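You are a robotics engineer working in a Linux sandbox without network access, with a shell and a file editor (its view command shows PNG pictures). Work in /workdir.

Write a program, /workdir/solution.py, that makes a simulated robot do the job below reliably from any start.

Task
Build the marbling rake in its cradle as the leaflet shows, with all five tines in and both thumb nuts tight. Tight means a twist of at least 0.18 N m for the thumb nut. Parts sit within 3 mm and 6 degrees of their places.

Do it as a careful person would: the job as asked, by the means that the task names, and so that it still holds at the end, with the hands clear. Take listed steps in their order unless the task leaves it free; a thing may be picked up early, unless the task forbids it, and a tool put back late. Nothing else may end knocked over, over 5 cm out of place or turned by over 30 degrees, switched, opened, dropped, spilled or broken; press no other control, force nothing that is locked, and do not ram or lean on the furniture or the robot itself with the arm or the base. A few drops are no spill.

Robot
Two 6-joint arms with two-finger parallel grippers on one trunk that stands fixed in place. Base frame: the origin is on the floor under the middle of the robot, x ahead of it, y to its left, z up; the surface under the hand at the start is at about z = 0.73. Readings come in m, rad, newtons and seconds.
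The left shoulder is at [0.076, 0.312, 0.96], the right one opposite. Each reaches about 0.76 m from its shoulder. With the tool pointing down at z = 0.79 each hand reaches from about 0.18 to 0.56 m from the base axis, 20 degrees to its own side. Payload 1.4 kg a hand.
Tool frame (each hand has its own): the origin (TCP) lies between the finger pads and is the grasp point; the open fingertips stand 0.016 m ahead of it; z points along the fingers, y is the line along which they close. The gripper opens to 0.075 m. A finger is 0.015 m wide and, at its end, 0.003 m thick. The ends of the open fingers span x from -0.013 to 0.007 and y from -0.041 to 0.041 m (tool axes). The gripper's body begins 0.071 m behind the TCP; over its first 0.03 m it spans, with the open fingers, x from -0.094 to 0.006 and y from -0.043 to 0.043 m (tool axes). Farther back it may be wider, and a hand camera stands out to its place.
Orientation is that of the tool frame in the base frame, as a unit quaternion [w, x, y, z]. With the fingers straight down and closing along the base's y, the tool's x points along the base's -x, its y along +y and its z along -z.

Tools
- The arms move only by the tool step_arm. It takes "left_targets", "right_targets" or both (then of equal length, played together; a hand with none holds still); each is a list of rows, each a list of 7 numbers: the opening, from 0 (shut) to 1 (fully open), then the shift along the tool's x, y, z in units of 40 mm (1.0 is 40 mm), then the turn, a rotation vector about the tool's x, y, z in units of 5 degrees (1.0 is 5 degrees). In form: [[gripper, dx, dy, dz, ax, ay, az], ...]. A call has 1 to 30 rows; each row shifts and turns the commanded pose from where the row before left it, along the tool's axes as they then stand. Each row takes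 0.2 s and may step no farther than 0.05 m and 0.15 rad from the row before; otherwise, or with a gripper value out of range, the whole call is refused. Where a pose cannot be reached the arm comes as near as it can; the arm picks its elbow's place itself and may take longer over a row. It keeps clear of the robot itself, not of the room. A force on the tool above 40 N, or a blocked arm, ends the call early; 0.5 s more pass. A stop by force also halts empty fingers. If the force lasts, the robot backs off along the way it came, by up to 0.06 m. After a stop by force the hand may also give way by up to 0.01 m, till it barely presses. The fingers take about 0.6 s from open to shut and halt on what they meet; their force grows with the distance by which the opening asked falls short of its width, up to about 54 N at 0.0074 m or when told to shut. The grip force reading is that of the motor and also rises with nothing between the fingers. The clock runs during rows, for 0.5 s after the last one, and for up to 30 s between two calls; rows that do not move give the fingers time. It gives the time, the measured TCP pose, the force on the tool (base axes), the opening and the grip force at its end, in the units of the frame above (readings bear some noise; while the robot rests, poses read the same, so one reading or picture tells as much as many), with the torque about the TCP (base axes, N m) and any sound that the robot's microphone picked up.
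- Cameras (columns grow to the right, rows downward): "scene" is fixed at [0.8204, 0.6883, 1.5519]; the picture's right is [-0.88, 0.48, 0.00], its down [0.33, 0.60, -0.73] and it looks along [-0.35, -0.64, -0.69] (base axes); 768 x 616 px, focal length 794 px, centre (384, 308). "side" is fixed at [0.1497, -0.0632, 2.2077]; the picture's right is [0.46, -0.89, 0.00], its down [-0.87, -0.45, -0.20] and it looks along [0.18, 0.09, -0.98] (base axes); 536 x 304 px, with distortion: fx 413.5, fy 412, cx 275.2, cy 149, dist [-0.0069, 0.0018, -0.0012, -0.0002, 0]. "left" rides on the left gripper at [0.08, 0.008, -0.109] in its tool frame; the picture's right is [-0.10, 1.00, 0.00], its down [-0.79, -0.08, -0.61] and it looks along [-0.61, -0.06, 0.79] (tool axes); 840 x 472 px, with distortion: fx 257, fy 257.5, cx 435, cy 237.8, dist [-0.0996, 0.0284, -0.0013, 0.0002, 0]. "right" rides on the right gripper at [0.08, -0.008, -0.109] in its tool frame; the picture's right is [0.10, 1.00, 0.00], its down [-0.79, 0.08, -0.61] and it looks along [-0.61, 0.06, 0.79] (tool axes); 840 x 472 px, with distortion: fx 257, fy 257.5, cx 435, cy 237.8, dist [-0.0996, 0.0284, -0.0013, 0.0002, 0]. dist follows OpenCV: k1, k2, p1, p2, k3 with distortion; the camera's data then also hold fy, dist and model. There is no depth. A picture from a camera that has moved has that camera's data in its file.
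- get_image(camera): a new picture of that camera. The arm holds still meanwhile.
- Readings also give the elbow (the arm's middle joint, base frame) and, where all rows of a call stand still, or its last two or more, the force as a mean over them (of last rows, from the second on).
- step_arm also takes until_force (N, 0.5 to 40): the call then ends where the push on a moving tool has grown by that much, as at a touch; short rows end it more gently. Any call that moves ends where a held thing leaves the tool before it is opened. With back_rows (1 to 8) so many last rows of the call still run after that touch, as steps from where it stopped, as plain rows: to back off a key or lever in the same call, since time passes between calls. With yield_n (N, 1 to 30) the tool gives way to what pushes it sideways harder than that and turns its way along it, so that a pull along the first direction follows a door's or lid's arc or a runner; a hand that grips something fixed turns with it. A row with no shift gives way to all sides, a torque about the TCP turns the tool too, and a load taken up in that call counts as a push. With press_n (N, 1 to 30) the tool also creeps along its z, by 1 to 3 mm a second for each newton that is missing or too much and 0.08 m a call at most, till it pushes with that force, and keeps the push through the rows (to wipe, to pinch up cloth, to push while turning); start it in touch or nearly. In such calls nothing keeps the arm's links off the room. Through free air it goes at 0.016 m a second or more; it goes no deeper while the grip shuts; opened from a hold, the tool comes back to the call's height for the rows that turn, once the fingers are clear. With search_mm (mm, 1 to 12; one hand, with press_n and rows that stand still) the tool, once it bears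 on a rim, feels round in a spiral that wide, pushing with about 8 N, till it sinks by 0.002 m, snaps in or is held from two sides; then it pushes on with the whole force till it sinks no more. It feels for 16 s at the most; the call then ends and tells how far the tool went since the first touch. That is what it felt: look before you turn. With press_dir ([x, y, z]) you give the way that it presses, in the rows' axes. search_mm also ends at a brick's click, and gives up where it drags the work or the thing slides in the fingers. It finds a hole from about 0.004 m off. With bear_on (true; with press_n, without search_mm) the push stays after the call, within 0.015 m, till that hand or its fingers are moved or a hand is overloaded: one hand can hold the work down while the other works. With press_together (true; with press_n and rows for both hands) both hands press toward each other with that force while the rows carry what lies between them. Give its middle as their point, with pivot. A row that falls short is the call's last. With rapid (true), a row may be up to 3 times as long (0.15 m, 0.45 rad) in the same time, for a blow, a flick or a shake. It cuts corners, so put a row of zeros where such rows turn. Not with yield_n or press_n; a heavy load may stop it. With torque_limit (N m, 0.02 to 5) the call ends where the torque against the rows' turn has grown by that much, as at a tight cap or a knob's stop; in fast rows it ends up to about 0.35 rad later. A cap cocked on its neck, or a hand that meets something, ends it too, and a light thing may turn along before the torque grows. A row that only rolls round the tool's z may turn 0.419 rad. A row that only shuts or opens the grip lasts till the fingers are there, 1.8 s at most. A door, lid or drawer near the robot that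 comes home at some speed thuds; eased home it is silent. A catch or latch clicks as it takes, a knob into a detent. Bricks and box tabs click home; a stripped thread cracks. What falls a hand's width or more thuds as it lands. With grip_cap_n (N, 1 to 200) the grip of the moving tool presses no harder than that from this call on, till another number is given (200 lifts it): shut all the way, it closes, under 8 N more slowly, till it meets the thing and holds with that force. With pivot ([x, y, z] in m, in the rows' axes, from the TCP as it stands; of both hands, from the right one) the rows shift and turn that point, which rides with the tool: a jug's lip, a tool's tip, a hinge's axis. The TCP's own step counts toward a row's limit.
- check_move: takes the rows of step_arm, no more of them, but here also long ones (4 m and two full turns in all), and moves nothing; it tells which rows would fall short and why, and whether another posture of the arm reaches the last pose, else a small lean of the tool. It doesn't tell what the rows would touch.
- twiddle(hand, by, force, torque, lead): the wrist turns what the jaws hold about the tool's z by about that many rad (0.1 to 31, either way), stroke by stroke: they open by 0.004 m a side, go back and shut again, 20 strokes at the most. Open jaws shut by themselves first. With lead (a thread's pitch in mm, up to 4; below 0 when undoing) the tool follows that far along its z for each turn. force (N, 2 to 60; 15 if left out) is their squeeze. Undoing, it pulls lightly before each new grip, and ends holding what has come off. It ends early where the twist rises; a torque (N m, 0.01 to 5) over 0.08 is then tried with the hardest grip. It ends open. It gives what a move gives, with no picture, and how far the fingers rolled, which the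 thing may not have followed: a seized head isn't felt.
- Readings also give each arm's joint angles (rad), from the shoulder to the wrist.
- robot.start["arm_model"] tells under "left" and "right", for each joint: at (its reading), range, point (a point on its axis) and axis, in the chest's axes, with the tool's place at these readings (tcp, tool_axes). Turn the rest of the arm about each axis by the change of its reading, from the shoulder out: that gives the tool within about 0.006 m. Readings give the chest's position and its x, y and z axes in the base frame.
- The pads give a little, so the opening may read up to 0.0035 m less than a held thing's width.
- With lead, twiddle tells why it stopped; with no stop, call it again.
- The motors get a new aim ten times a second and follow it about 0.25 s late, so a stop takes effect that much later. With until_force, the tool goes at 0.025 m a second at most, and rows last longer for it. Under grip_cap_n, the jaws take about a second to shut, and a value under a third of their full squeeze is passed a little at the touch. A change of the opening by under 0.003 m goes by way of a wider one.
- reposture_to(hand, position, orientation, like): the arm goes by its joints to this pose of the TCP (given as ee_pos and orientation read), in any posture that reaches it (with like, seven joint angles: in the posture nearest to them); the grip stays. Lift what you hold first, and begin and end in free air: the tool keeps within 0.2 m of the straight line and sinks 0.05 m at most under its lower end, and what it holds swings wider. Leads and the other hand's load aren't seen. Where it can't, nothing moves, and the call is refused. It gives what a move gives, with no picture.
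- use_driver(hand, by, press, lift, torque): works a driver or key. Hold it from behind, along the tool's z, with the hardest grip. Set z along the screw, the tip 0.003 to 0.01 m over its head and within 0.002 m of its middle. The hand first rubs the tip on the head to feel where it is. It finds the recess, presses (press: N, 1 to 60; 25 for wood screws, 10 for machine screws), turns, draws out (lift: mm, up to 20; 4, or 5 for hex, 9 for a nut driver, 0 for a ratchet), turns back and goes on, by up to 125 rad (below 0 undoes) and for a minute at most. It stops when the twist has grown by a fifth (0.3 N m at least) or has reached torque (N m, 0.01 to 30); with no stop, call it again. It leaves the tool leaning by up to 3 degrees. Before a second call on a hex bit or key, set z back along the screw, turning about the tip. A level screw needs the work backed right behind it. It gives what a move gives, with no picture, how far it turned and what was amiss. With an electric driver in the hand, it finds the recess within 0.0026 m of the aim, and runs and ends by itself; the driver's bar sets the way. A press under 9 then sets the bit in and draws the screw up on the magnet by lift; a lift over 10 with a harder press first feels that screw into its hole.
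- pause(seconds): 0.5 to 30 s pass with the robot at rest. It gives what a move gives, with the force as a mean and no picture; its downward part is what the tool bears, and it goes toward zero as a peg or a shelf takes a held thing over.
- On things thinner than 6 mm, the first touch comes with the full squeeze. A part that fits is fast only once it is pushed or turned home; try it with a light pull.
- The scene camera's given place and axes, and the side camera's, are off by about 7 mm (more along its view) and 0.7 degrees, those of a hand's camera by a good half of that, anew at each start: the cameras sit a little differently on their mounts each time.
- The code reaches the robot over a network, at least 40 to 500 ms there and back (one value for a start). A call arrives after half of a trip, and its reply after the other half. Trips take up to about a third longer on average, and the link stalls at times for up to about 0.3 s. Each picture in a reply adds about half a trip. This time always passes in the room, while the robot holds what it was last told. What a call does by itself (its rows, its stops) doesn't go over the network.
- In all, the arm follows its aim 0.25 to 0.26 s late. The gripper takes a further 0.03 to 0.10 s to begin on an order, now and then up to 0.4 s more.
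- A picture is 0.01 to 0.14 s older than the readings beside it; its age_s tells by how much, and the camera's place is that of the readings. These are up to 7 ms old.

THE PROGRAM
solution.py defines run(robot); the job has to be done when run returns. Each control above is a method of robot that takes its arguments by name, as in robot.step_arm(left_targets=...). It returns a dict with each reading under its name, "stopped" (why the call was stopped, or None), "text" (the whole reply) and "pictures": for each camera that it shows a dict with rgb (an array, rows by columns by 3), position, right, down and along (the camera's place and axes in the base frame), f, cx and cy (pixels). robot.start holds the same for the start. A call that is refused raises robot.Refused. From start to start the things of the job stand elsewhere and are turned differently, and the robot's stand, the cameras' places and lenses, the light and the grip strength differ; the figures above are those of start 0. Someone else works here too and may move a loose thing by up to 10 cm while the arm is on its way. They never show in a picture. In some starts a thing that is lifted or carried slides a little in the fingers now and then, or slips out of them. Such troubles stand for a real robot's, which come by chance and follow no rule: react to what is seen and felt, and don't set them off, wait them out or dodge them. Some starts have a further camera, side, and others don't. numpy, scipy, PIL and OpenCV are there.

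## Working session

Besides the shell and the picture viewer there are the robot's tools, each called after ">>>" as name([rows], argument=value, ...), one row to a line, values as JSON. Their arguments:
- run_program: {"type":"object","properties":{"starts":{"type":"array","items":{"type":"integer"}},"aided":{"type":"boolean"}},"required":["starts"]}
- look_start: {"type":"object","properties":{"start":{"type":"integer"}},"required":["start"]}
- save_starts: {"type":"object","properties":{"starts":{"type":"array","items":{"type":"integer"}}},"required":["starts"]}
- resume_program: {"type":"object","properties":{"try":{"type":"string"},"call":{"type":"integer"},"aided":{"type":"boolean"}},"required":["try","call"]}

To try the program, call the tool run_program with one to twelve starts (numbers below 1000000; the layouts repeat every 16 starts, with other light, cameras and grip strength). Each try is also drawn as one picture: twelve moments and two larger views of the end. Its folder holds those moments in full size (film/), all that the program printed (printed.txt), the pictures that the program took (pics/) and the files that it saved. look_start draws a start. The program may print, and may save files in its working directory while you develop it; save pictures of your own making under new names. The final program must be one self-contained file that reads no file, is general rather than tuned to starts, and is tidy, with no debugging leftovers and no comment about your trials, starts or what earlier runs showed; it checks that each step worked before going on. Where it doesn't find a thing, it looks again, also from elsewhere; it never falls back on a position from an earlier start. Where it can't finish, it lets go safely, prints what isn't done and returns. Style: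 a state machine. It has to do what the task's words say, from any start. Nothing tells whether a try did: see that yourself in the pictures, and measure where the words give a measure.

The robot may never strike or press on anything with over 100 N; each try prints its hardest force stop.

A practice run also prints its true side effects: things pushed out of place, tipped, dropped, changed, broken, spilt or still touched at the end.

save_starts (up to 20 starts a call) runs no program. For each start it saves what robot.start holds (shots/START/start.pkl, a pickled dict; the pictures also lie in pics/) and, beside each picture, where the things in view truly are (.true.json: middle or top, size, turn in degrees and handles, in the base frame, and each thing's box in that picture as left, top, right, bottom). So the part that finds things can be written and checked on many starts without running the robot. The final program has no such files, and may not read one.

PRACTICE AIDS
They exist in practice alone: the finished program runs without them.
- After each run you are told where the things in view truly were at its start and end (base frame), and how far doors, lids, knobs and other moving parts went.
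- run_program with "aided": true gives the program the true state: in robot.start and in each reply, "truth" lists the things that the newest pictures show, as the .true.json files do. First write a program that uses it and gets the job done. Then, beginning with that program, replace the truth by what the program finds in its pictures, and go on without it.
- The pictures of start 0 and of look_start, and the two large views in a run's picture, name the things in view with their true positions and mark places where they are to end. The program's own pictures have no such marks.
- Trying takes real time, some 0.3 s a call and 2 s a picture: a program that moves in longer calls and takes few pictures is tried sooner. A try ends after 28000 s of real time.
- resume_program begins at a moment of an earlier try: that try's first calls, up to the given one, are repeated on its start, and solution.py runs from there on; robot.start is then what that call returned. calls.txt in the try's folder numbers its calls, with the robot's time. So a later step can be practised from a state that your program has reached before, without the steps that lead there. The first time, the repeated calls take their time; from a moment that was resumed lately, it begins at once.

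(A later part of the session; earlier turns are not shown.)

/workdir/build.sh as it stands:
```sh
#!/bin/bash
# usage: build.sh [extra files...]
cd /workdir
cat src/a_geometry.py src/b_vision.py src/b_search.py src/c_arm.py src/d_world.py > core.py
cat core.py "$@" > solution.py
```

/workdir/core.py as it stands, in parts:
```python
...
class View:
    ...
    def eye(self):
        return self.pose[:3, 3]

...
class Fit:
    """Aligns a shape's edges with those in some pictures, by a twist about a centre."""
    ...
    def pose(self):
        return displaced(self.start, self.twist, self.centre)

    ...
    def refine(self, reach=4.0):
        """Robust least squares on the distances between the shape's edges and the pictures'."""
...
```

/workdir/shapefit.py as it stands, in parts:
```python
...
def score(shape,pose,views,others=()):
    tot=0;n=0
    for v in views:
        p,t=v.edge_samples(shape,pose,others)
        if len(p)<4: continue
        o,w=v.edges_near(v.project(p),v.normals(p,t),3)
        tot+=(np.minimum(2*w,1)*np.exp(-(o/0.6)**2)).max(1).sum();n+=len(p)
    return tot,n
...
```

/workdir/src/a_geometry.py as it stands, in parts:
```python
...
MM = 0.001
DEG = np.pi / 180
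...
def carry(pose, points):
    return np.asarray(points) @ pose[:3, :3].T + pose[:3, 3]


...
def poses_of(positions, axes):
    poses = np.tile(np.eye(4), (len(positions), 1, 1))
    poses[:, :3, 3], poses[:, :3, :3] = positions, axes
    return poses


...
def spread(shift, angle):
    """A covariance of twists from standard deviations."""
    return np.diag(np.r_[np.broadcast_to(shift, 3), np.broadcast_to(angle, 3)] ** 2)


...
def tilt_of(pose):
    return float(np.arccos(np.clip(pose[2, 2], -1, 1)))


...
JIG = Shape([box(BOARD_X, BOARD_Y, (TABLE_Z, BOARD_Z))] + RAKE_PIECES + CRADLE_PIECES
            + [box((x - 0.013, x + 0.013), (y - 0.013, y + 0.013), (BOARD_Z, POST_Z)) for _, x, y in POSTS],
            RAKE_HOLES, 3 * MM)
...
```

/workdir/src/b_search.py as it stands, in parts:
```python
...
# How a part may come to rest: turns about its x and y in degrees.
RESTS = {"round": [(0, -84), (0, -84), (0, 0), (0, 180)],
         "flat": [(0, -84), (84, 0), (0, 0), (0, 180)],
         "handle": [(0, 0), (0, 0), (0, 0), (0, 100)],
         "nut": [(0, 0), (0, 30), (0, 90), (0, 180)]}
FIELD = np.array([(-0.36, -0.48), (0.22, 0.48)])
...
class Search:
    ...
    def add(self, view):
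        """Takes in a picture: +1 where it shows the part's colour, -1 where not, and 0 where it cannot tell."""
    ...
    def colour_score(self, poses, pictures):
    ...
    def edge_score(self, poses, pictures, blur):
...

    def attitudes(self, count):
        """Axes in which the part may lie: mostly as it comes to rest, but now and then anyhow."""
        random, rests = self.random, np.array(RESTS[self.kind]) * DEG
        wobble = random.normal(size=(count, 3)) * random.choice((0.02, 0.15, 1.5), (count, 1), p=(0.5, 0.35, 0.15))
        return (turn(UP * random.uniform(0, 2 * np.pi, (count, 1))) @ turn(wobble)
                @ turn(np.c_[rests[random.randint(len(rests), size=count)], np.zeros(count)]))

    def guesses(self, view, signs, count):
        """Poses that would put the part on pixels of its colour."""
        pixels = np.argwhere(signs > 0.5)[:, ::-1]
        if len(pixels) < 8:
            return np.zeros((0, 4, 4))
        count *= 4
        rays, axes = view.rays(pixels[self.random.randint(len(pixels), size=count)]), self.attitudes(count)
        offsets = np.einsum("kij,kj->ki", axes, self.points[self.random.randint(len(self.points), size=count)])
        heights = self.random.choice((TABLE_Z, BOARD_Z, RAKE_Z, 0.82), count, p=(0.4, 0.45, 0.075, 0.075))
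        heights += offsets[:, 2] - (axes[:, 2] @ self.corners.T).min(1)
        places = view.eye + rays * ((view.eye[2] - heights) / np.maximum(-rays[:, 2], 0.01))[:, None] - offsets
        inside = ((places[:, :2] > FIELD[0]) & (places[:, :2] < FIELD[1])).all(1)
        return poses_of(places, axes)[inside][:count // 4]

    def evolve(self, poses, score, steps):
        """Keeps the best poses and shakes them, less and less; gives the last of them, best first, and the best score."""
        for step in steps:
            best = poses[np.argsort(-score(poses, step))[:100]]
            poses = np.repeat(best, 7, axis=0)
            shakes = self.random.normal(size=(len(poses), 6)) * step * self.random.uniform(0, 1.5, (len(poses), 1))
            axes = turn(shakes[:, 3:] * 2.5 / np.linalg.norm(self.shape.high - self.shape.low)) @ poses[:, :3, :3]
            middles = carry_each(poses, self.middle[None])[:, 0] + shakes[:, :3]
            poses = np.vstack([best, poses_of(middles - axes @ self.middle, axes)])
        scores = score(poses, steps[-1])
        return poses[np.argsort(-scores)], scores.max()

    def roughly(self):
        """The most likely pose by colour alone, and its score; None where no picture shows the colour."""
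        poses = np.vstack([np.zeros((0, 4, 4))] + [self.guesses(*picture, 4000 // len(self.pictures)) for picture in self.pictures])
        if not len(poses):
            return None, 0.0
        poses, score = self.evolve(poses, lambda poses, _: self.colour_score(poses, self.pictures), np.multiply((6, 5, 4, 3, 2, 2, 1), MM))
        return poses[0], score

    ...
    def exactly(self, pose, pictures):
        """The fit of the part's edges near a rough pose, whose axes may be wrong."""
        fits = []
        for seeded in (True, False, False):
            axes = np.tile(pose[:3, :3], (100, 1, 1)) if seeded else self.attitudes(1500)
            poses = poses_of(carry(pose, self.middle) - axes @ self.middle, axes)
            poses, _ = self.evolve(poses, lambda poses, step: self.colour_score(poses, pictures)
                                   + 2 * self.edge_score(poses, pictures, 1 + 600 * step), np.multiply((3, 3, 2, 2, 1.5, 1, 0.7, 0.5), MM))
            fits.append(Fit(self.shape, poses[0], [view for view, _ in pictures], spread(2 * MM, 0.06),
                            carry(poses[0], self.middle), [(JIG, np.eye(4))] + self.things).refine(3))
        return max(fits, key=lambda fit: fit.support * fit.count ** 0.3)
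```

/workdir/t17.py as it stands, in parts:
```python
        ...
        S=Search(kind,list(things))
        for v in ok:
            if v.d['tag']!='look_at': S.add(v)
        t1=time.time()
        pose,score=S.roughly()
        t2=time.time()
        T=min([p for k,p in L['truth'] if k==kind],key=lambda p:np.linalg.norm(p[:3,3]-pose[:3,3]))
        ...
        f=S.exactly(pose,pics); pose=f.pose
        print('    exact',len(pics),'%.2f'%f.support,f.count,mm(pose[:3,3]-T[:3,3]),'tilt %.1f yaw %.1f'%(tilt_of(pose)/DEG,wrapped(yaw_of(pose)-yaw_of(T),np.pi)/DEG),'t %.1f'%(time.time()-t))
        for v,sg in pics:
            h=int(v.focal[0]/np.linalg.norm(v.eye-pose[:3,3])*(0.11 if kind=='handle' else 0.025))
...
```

View /workdir/v/seek_013_start31.png

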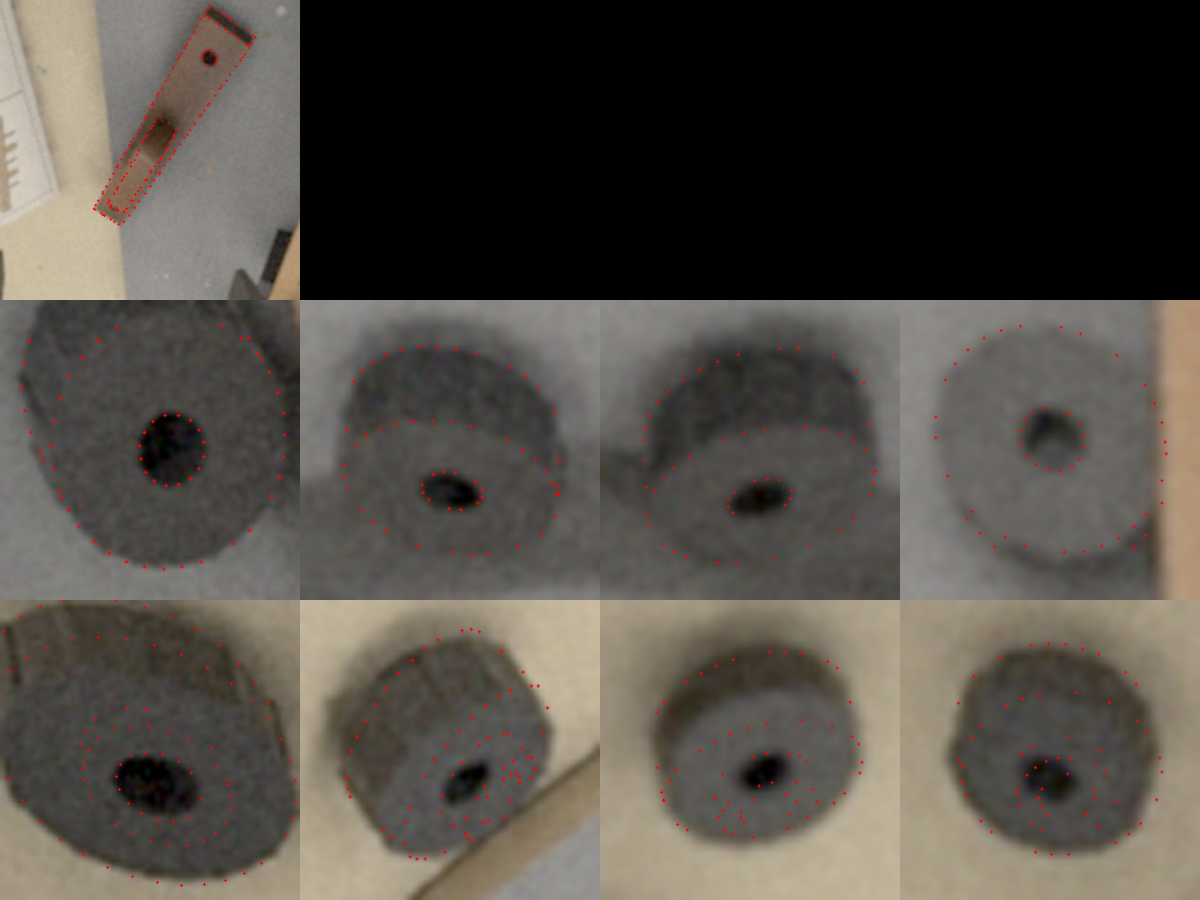

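View /workdir/v/seek_013_start22.png

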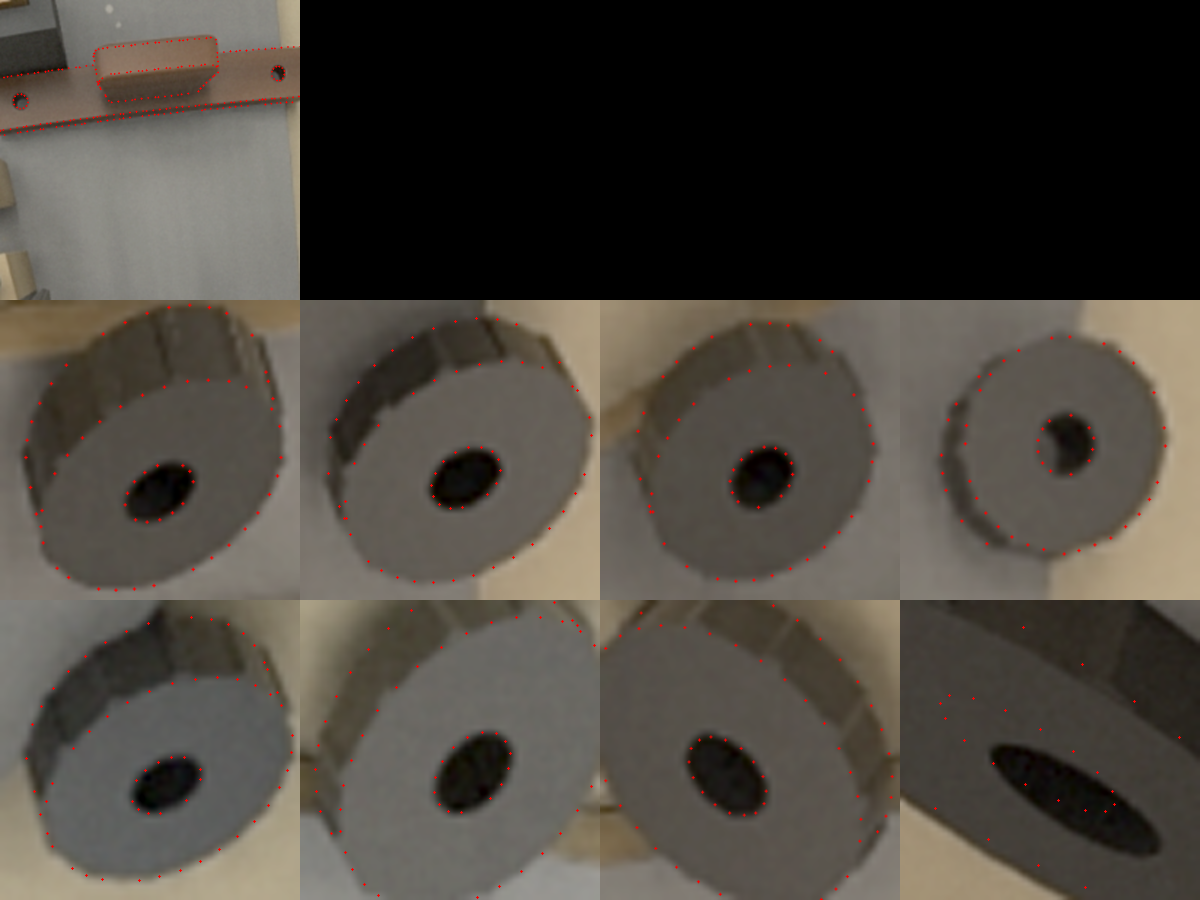

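```bash
cd /workdir && grep -E "turned|stopped|step|STOP|shut|open" runs/012_start4/dev.txt | cut -c1-260 | sed -e 's/lag \[[^]]*\]//' | sed -n '18,60p'; cat runs/012_start4/printed.txt | tail -20
```

```text
   turned 17 corner [ -2.5   5.1 830. ] yaw -58.9 w 27.7 g 57.0 F [-9.7, 3.0, -0.2] T [-0.22, -0.08, 0.14]  [([0.506, 0.127, 0.83], 86.0, 0)] [([0.505, 0.049, 0.805], -90.0, 0)]
   turned 18 corner [ -1.7   5.2 827.1] yaw -58.7 w 27.1 g 57.1 F [-10.8, 2.2, 1.0] T [-0.23, -0.08, 0.18]  [([0.506, 0.127, 0.829], -12.0, 1)] [([0.506, 0.049, 0.805], -90.0, 1)]
   turned 19 corner [ -1.9   3.9 828.2] yaw -58.8 w 27.4 g 57.1 F [-8.8, 2.8, 0.7] T [-0.25, -0.09, 0.13]  [([0.506, 0.127, 0.829], -110.0, 1)] [([0.506, 0.049, 0.805], -90.0, 1)]
   turned 20 corner [ -1.8   3.1 828.3] yaw -59.1 w 27.7 g 57.1 F [-7.5, 1.3, 2.1] T [-0.18, -0.12, 0.14]  [([0.506, 0.127, 0.828], 152.0, 0)] [([0.506, 0.049, 0.805], -90.0, 0)]
   turned 21 corner [ -2.4   4.3 828.1] yaw -58.7 w 27.4 g 57.0 F [-7.8, 3.2, 1.2] T [-0.17, -0.05, 0.11]  [([0.506, 0.127, 0.828], 53.0, 0)] [([0.506, 0.049, 0.805], -90.0, 0)]
   turned 22 corner [ -2.1   3.6 826.8] yaw -58.7 w 27.1 g 57.1 F [-8.0, 2.9, 0.7] T [-0.25, -0.05, 0.09]  [([0.506, 0.127, 0.827], -45.0, 0)] [([0.506, 0.049, 0.805], -90.0, 0)]
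   turned 23 corner [ -2.8   4.7 827.2] yaw -58.7 w 27.4 g 57.6 F [-9.4, 2.8, -0.2] T [-0.28, -0.09, 0.04]  [([0.506, 0.127, 0.827], -143.0, 0)] [([0.506, 0.049, 0.805], -90.0, 0)]
   turned 24 corner [ -2.1   3.9 826.1] yaw -58.7 w 27.7 g 56.8 F [-9.0, 2.2, 0.7] T [-0.15, -0.03, 0.15]  [([0.506, 0.127, 0.827], 119.0, 1)] [([0.506, 0.049, 0.805], -90.0, 1)]
   turned 25 corner [ -3.1   5.1 826.3] yaw -58.9 w 27.4 g 56.6 F [-7.9, 2.2, 0.7] T [-0.15, -0.06, 0.14]  [([0.506, 0.127, 0.826], 20.0, 0)] [([0.506, 0.049, 0.805], -90.0, 0)]
   turned 26 corner [ -1.8   3.4 824.9] yaw -59.1 w 27.1 g 56.5 F [-10.3, 2.1, -0.3] T [-0.26, -0.08, 0.16]  [([0.506, 0.127, 0.826], -78.0, 1)] [([0.506, 0.049, 0.805], -90.0, 1)]
   turned 27 corner [ -1.9   3.  824. ] yaw -58.6 w 27.7 g 56.9 F [-7.1, 1.6, 1.1] T [-0.21, -0.06, 0.12]  [([0.506, 0.127, 0.826], -176.0, 1)] [([0.506, 0.049, 0.805], -90.0, 1)]
   turned 28 corner [ -1.4   2.8 825.4] yaw -58.7 w 27.7 g 57.1 F [-7.9, 2.5, 0.2] T [-0.15, -0.06, 0.17]  [([0.506, 0.127, 0.825], 91.0, 1)] [([0.506, 0.049, 0.805], -90.0, 1)]
   STOP step_arm stopped in row 12 (left hand): the torque grew by the amount asked; the commanded pose is now the measured one
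the left arm was stopped: stopped in row 12 (left hand): the torque grew by the amount asked; the commanded pose is now the measured one
   stopped corner [ -2.    1.1 825.7] yaw -33.4 w 27.4 g 57.2 F [-1.4, -1.2, 0.7] T [0.05, -0.06, -0.01]  [([0.506, 0.127, 0.825], 16.0, 1)] [([0.506, 0.049, 0.805], -90.0, 1)]
   shut corner [ -0.9  -0.8 824.7] yaw 40.1 w 27.1 g 57.6 F [3.8, -2.2, -0.3] T [0.04, 0.1, -0.03]  [([0.506, 0.128, 0.825], 21.0, 0)] [([0.505, 0.05, 0.805], -90.0, 0)]
   step 3 corner [ -0.6  -0.7 824.3] yaw 37.8 w 27.1 g 56.3 F [3.9, -3.3, 0.2] T [0.08, -0.02, 0.11]  [([0.506, 0.128, 0.825], 19.0, 0)] [([0.505, 0.05, 0.804], -90.0, 0)]
   step 6 corner [ -0.6  -0.8 824.3] yaw 35.3 w 27.1 g 57.2 F [4.6, -3.3, -0.2] T [0.07, 0.06, 0.18]  [([0.506, 0.128, 0.825], 17.0, 0)] [([0.505, 0.05, 0.805], -90.0, 0)]
   step 9 corner [ -0.9  -1.  824.4] yaw 33.1 w 27.1 g 56.8 F [4.3, -5.1, 0.0] T [0.18, 0.15, 0.48]  [([0.506, 0.128, 0.825], 15.0, 0)] [([0.505, 0.05, 0.805], -90.0, 0)]
   step 12 corner [ -1.1  -0.7 824.2] yaw 31.1 w 27.1 g 57.0 F [4.4, -4.2, 0.7] T [0.18, 0.11, 0.61]  [([0.506, 0.128, 0.825], 15.0, 0)] [([0.505, 0.05, 0.805], -90.0, 0)]
   step 15 corner [ -0.7  -0.3 824. ] yaw 28.9 w 27.1 g 57.3 F [0.0, -3.2, 1.1] T [0.22, -0.04, 0.91]  [([0.506, 0.128, 0.825], 15.0, 0)] [([0.505, 0.05, 0.805], -90.0, 0)]
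   step 18 corner [ -0.5  -0.7 824.2] yaw 26.9 w 27.1 g 56.6 F [4.2, -5.5, 0.1] T [0.26, 0.12, 1.01]  [([0.506, 0.128, 0.825], 15.0, 0)] [([0.505, 0.05, 0.805], -90.0, 0)]
   step 21 corner [ -0.   -0.3 824.1] yaw 24.7 w 27.4 g 56.9 F [3.6, -5.6, 0.3] T [0.19, 0.16, 1.14]  [([0.506, 0.128, 0.825], 15.0, 0)] [([0.505, 0.05, 0.805], -90.0, 0)]
   step 24 corner [  0.5   0.5 824.1] yaw 21.2 w 27.7 g 57.0 F [4.5, -4.2, 0.3] T [0.19, 0.16, 1.03]  [([0.505, 0.128, 0.825], 15.0, 1)] [([0.505, 0.05, 0.805], -90.0, 1)]
   step 27 corner [  0.8   0.8 824.3] yaw 18.1 w 27.7 g 57.3 F [4.2, -3.9, 0.4] T [0.17, 0.13, 0.94]  [([0.505, 0.128, 0.825], 15.0, 1)] [([0.505, 0.05, 0.805], -90.0, 1)]
   step 30 corner [  1.6   1.  824.4] yaw 14.9 w 27.7 g 57.0 F [4.1, -3.4, -0.2] T [0.08, 0.08, 0.9]  [([0.505, 0.128, 0.825], 15.0, 1)] [([0.505, 0.05, 0.805], -90.0, 1)]
   step 33 corner [  2.5   0.7 824.3] yaw 11.8 w 27.7 g 57.4 F [7.9, -5.0, -0.2] T [0.0, 0.12, 0.8]  [([0.505, 0.128, 0.825], 15.0, 1)] [([0.505, 0.05, 0.805], -90.0, 1)]
   step 36 corner [  1.9   0.2 824.2] yaw 7.9 w 27.4 g 57.6 F [4.1, -3.4, 0.0] T [0.05, 0.09, 0.67]  [([0.506, 0.128, 0.825], 15.0, 0)] [([0.505, 0.05, 0.805], -90.0, 0)]
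   step 39 corner [  1.3  -0.  824.2] yaw 4.6 w 27.1 g 56.9 F [7.3, -4.3, -0.6] T [-0.08, 0.01, 0.66]  [([0.506, 0.128, 0.825], 15.0, 0)] [([0.505, 0.05, 0.805], -90.0, 0)]
   step 42 corner [  1.7   0.1 824.1] yaw 2.0 w 27.1 g 57.3 F [4.0, -3.6, 0.1] T [0.11, 0.03, 0.67]  [([0.506, 0.128, 0.825], 15.0, 0)] [([0.505, 0.05, 0.804], -90.0, 0)]
   step 45 corner [  2.    0.  824.2] yaw -0.1 w 27.1 g 57.1 F [2.9, -2.8, 0.3] T [0.26, 0.02, 0.97]  [([0.506, 0.128, 0.825], 15.0, 0)] [([0.505, 0.05, 0.805], -90.0, 0)]
   step 48 corner [  2.2   0.1 824.2] yaw -2.1 w 27.1 g 56.9 F [4.1, -5.6, -0.2] T [0.28, 0.1, 1.05]  [([0.506, 0.128, 0.825], 15.0, 1)] [([0.505, 0.05, 0.805], -90.0, 0)]
   step 51 corner [  2.6   0.3 824.3] yaw -4.9 w 27.1 g 56.9 F [1.7, -3.5, -0.8] T [0.4, 0.07, 1.15]  [([0.505, 0.128, 0.825], 15.0, 1)] [([0.505, 0.05, 0.805], -90.0, 1)]
   step 54 corner [  3.1   0.  824.5] yaw -7.6 w 27.4 g 56.9 F [-0.2, -3.4, -0.8] T [0.52, 0.12, 1.25]  [([0.505, 0.128, 0.825], 15.0, 1)] [([0.505, 0.05, 0.805], -90.0, 1)]
   step 57 corner [  4.   -0.7 824.5] yaw -11.2 w 27.4 g 56.9 F [2.4, -4.4, -0.9] T [0.21, 0.08, 1.1]  [([0.505, 0.128, 0.825], 15.0, 1)] [([0.505, 0.05, 0.805], -90.0, 1)]
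   step 60 corner [  4.5  -1.5 824.6] yaw -13.9 w 27.4 g 56.8 F [0.8, -4.8, -1.7] T [0.21, 0.02, 1.14]  [([0.505, 0.128, 0.825], 15.0, 1)] [([0.505, 0.05, 0.805], -90.0, 1)]
   open corner [  3.9  -2.3 824.7] yaw -14.4 w 38.6 g 0.1 F [0.5, 0.2, -0.2] T [0.02, 0.02, -0.05]  [([0.505, 0.128, 0.825], 16.0, 0)] [([0.505, 0.05, 0.804], -90.0, 0)]
```

```bash
cd /workdir && python - <<'E'
s=open('src/b_search.py').read()
s=s.replace('''RESTS = {"round": [(0, -84), (0, -84), (0, 0), (0, 180)],
         "flat": [(0, -84), (84, 0), (0, 0), (0, 180)],
         "handle": [(0, 0), (0, 0), (0, 0), (0, 100)],
         "nut": [(0, 0), (0, 30), (0, 90), (0, 180)]}''','''RESTS = {"round": [(0, -84), (0, 0), (0, 180)],
         "flat": [(0, -84), (84, 0), (0, 0), (0, 180)],
         "handle": [(0, 0), (0, 100)],
         "nut": [(0, 0), (0, 35), (0, 90), (0, 180)]}''')
s=s.replace('''    def attitudes(self, count):
        """Axes in which the part may lie: mostly as it comes to rest, but now and then anyhow."""
        random, rests = self.random, np.array(RESTS[self.kind]) * DEG
        wobble = random.normal(size=(count, 3)) * random.choice((0.02, 0.15, 1.5), (count, 1), p=(0.5, 0.35, 0.15))
''','''    def attitudes(self, count, rests):
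        """Axes in which the part may lie, near one of the ways in which it comes to rest."""
        random, rests = self.random, np.array(rests) * DEG
        wobble = random.normal(size=(count, 3)) * random.choice((0.02, 0.12, 0.3), (count, 1), p=(0.45, 0.35, 0.2))
''')
s=s.replace("self.attitudes(count)\n        offsets","self.attitudes(count, RESTS[self.kind])\n        offsets")
s=s.replace('''    def evolve(self, poses, score, steps):''','''    def evolve(self, poses, score, steps, kept):''').replace("[:100]]","[:kept]]")
s=s.replace("np.multiply((6, 5, 4, 3, 2, 2, 1), MM))","np.multiply((6, 5, 4, 3, 2, 2, 1), MM), 100)")
a=s.index("        fits = []\n")
s=s[:a]+'''        def score(poses, step):
            return self.colour_score(poses, pictures) + 4 * self.edge_score(poses, pictures, 1 + 600 * step)

        fits, middle = [], carry(pose, self.middle)
        for axes in [np.tile(pose[:3, :3], (40, 1, 1))] + [self.attitudes(600, [rest]) for rest in RESTS[self.kind]]:
            poses = poses_of(middle - axes @ self.middle + self.random.normal(size=(len(axes), 3)) * 1.5 * MM, axes)
            best = self.evolve(poses, score, np.multiply((3, 2, 2, 1.5, 1, 0.7, 0.5), MM), 40)[0][0]
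            fits.append(Fit(self.shape, best, [view for view, _ in pictures], spread(2 * MM, 0.06),
                            carry(best, self.middle), [(JIG, np.eye(4))] + self.things).refine(3))
        self.all = fits
        return max(fits, key=lambda fit: fit.support * fit.count ** 0.3)
'''
open('src/b_search.py','w').write(s)
s=open('t17.py').read()
s=s.replace("'t %.1f'%(time.time()-t))\n        for v,sg","'t %.1f'%(time.time()-t),[(round(x.support,2),x.count,round(tilt_of(x.pose)/DEG)) for x in S.all])\n        for v,sg")
s=s.replace("        for v in ok:\n            if v.d['tag']=='look_at': S.add(v)\n","        for v in ok:\n            if v.d['tag']=='look_at': S.add(v)\n        pose,score=S.roughly()\n        T=min([p for k,p in L['truth'] if k==kind],key=lambda p:np.linalg.norm(p[:3,3]-pose[:3,3]))\n").replace("[:4]","[:3]")
open('t17.py','w').write(s)
E
./build.sh && python t17.py 013_start18 013_start19 013_start22 013_start31
```

```text
013_start18 handle rough 1.39 [ 2.4  1.4 -0.5] tilt 3 t 0.6 1.3
    exact 1 0.68 191 [-0.4 -1.4  2.3] tilt 0.8 yaw 0.3 t 0.6 [(0.68, 191, 1), (0.65, 197, 1), (0.39, 223, 104)]
013_start18 nut rough 1.67 [-0.6 -0.5 -0.6] tilt 1 t 0.5 1.1
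    exact 3 0.84 176 [-0.   0.1  0.2] tilt 0.4 yaw -69.6 t 2.9 [(0.84, 176, 0), (0.81, 176, 0), (0.81, 172, 0), (0.36, 163, 79), (0.35, 219, 171)]
013_start18 nut rough 0.95 [  29.2 -102.2   16.2] tilt 178 t 0.6 0.9
    exact 2 0.95 99 [ 0.7 -0.2  0.3] tilt 2.5 yaw -27.7 t 1.9 [(0.66, 140, 177), (0.95, 99, 2), (0.95, 99, 2), (0.59, 100, 29), (0.65, 138, 177)]
   false nut 1.08 [-363.2 -301.1  833.4]
013_start19 handle rough 1.34 [ 0.2 -3.   5.1] tilt 9 t 0.6 0.8
    exact 3 0.79 877 [ 0.2 -4.7  8. ] tilt 13.6 yaw -0.5 t 1.4 [(0.4, 845, 5), (0.79, 877, 14), (0.22, 798, 96)]
013_start19 nut rough 1.59 [ 0.5  0.4 -0.2] tilt 7 t 0.5 0.7
    exact 3 0.90 153 [ 0.1 -0.1  0.1] tilt 0.2 yaw 0.4 t 2.8 [(0.9, 153, 0), (0.87, 146, 1), (0.42, 130, 28), (0.46, 133, 28), (0.34, 209, 165)]
013_start19 nut rough 1.60 [-0.6 -0.2 -0.7] tilt 4 t 0.5 0.9
    exact 3 0.81 182 [-0.3  0.   0. ] tilt 0.6 yaw -30.0 t 2.4 [(0.42, 250, 174), (0.81, 182, 1), (0.78, 189, 1), (0.47, 193, 17), (0.35, 252, 172)]
   false nut 0.84 [ -36.6 -172.4  758.8]
013_start22 handle rough 1.19 [-1.   2.5  0.4] tilt 3 t 0.5 1.0
    exact 1 0.80 239 [-0.  -0.  -0.2] tilt 0.5 yaw -0.4 t 0.6 [(0.8, 239, 1), (0.8, 232, 1), (0.46, 243, 101)]
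013_start22 nut rough 1.51 [ 8.4  0.1 20.7] tilt 141 t 0.5 0.8
    exact 3 0.96 186 [ 0.2  0.1 -0.1] tilt 1.0 yaw -20.2 t 2.5 [(0.48, 254, 177), (0.97, 178, 1), (0.96, 186, 1), (0.44, 173, 51), (0.54, 260, 178)]
013_start22 nut rough 1.37 [ 3.7  8.9 22.6] tilt 116 t 0.6 1.0
    exact 3 0.89 195 [ 2.6 -0.5  5.1] tilt 19.5 yaw -14.7 t 3.0 [(0.36, 191, 21), (0.84, 193, 19), (0.89, 195, 19), (0.31, 236, 124), (0.55, 272, 161)]
   false nut 0.88 [ -36.6 -173.2  759.2]
013_start31 handle rough 1.27 [ 0.9 -1.9 -0.3] tilt 4 t 0.6 1.2Traceback (most recent call last):
  File "/workdir/t17.py", line 25, in <module>
    f=S.exactly(pose,pics); pose=f.pose
  File "/workdir/core.py", line 687, in exactly
    best = self.evolve(poses, score, np.multiply((3, 2, 2, 1.5, 1, 0.7, 0.5), MM), 40)[0][0]
           ~~~~~~~~~~~^^^^^^^^^^^^^^^^^^^^^^^^^^^^^^^^^^^^^^^^^^^^^^^^^^^^^^^^^^^^^^^^
  File "/workdir/core.py", line 654, in evolve
    best = poses[np.argsort(-score(poses, step))[:kept]]
                             ~~~~~^^^^^^^^^^^^^
  File "/workdir/core.py", line 682, in score
    return self.colour_score(poses, pictures) + 4 * self.edge_score(poses, pictures, 1 + 600 * step)
                                                    ~~~~~~~~~~~~~~~^^^^^^^^^^^^^^^^^^^^^^^^^^^^^^^^^
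  File "/workdir/core.py", line 628, in edge_score
    return total / len(pictures)
           ~~~~~~^~~~~~~~~~~~~~~
ZeroDivisionError: float division by zero
```

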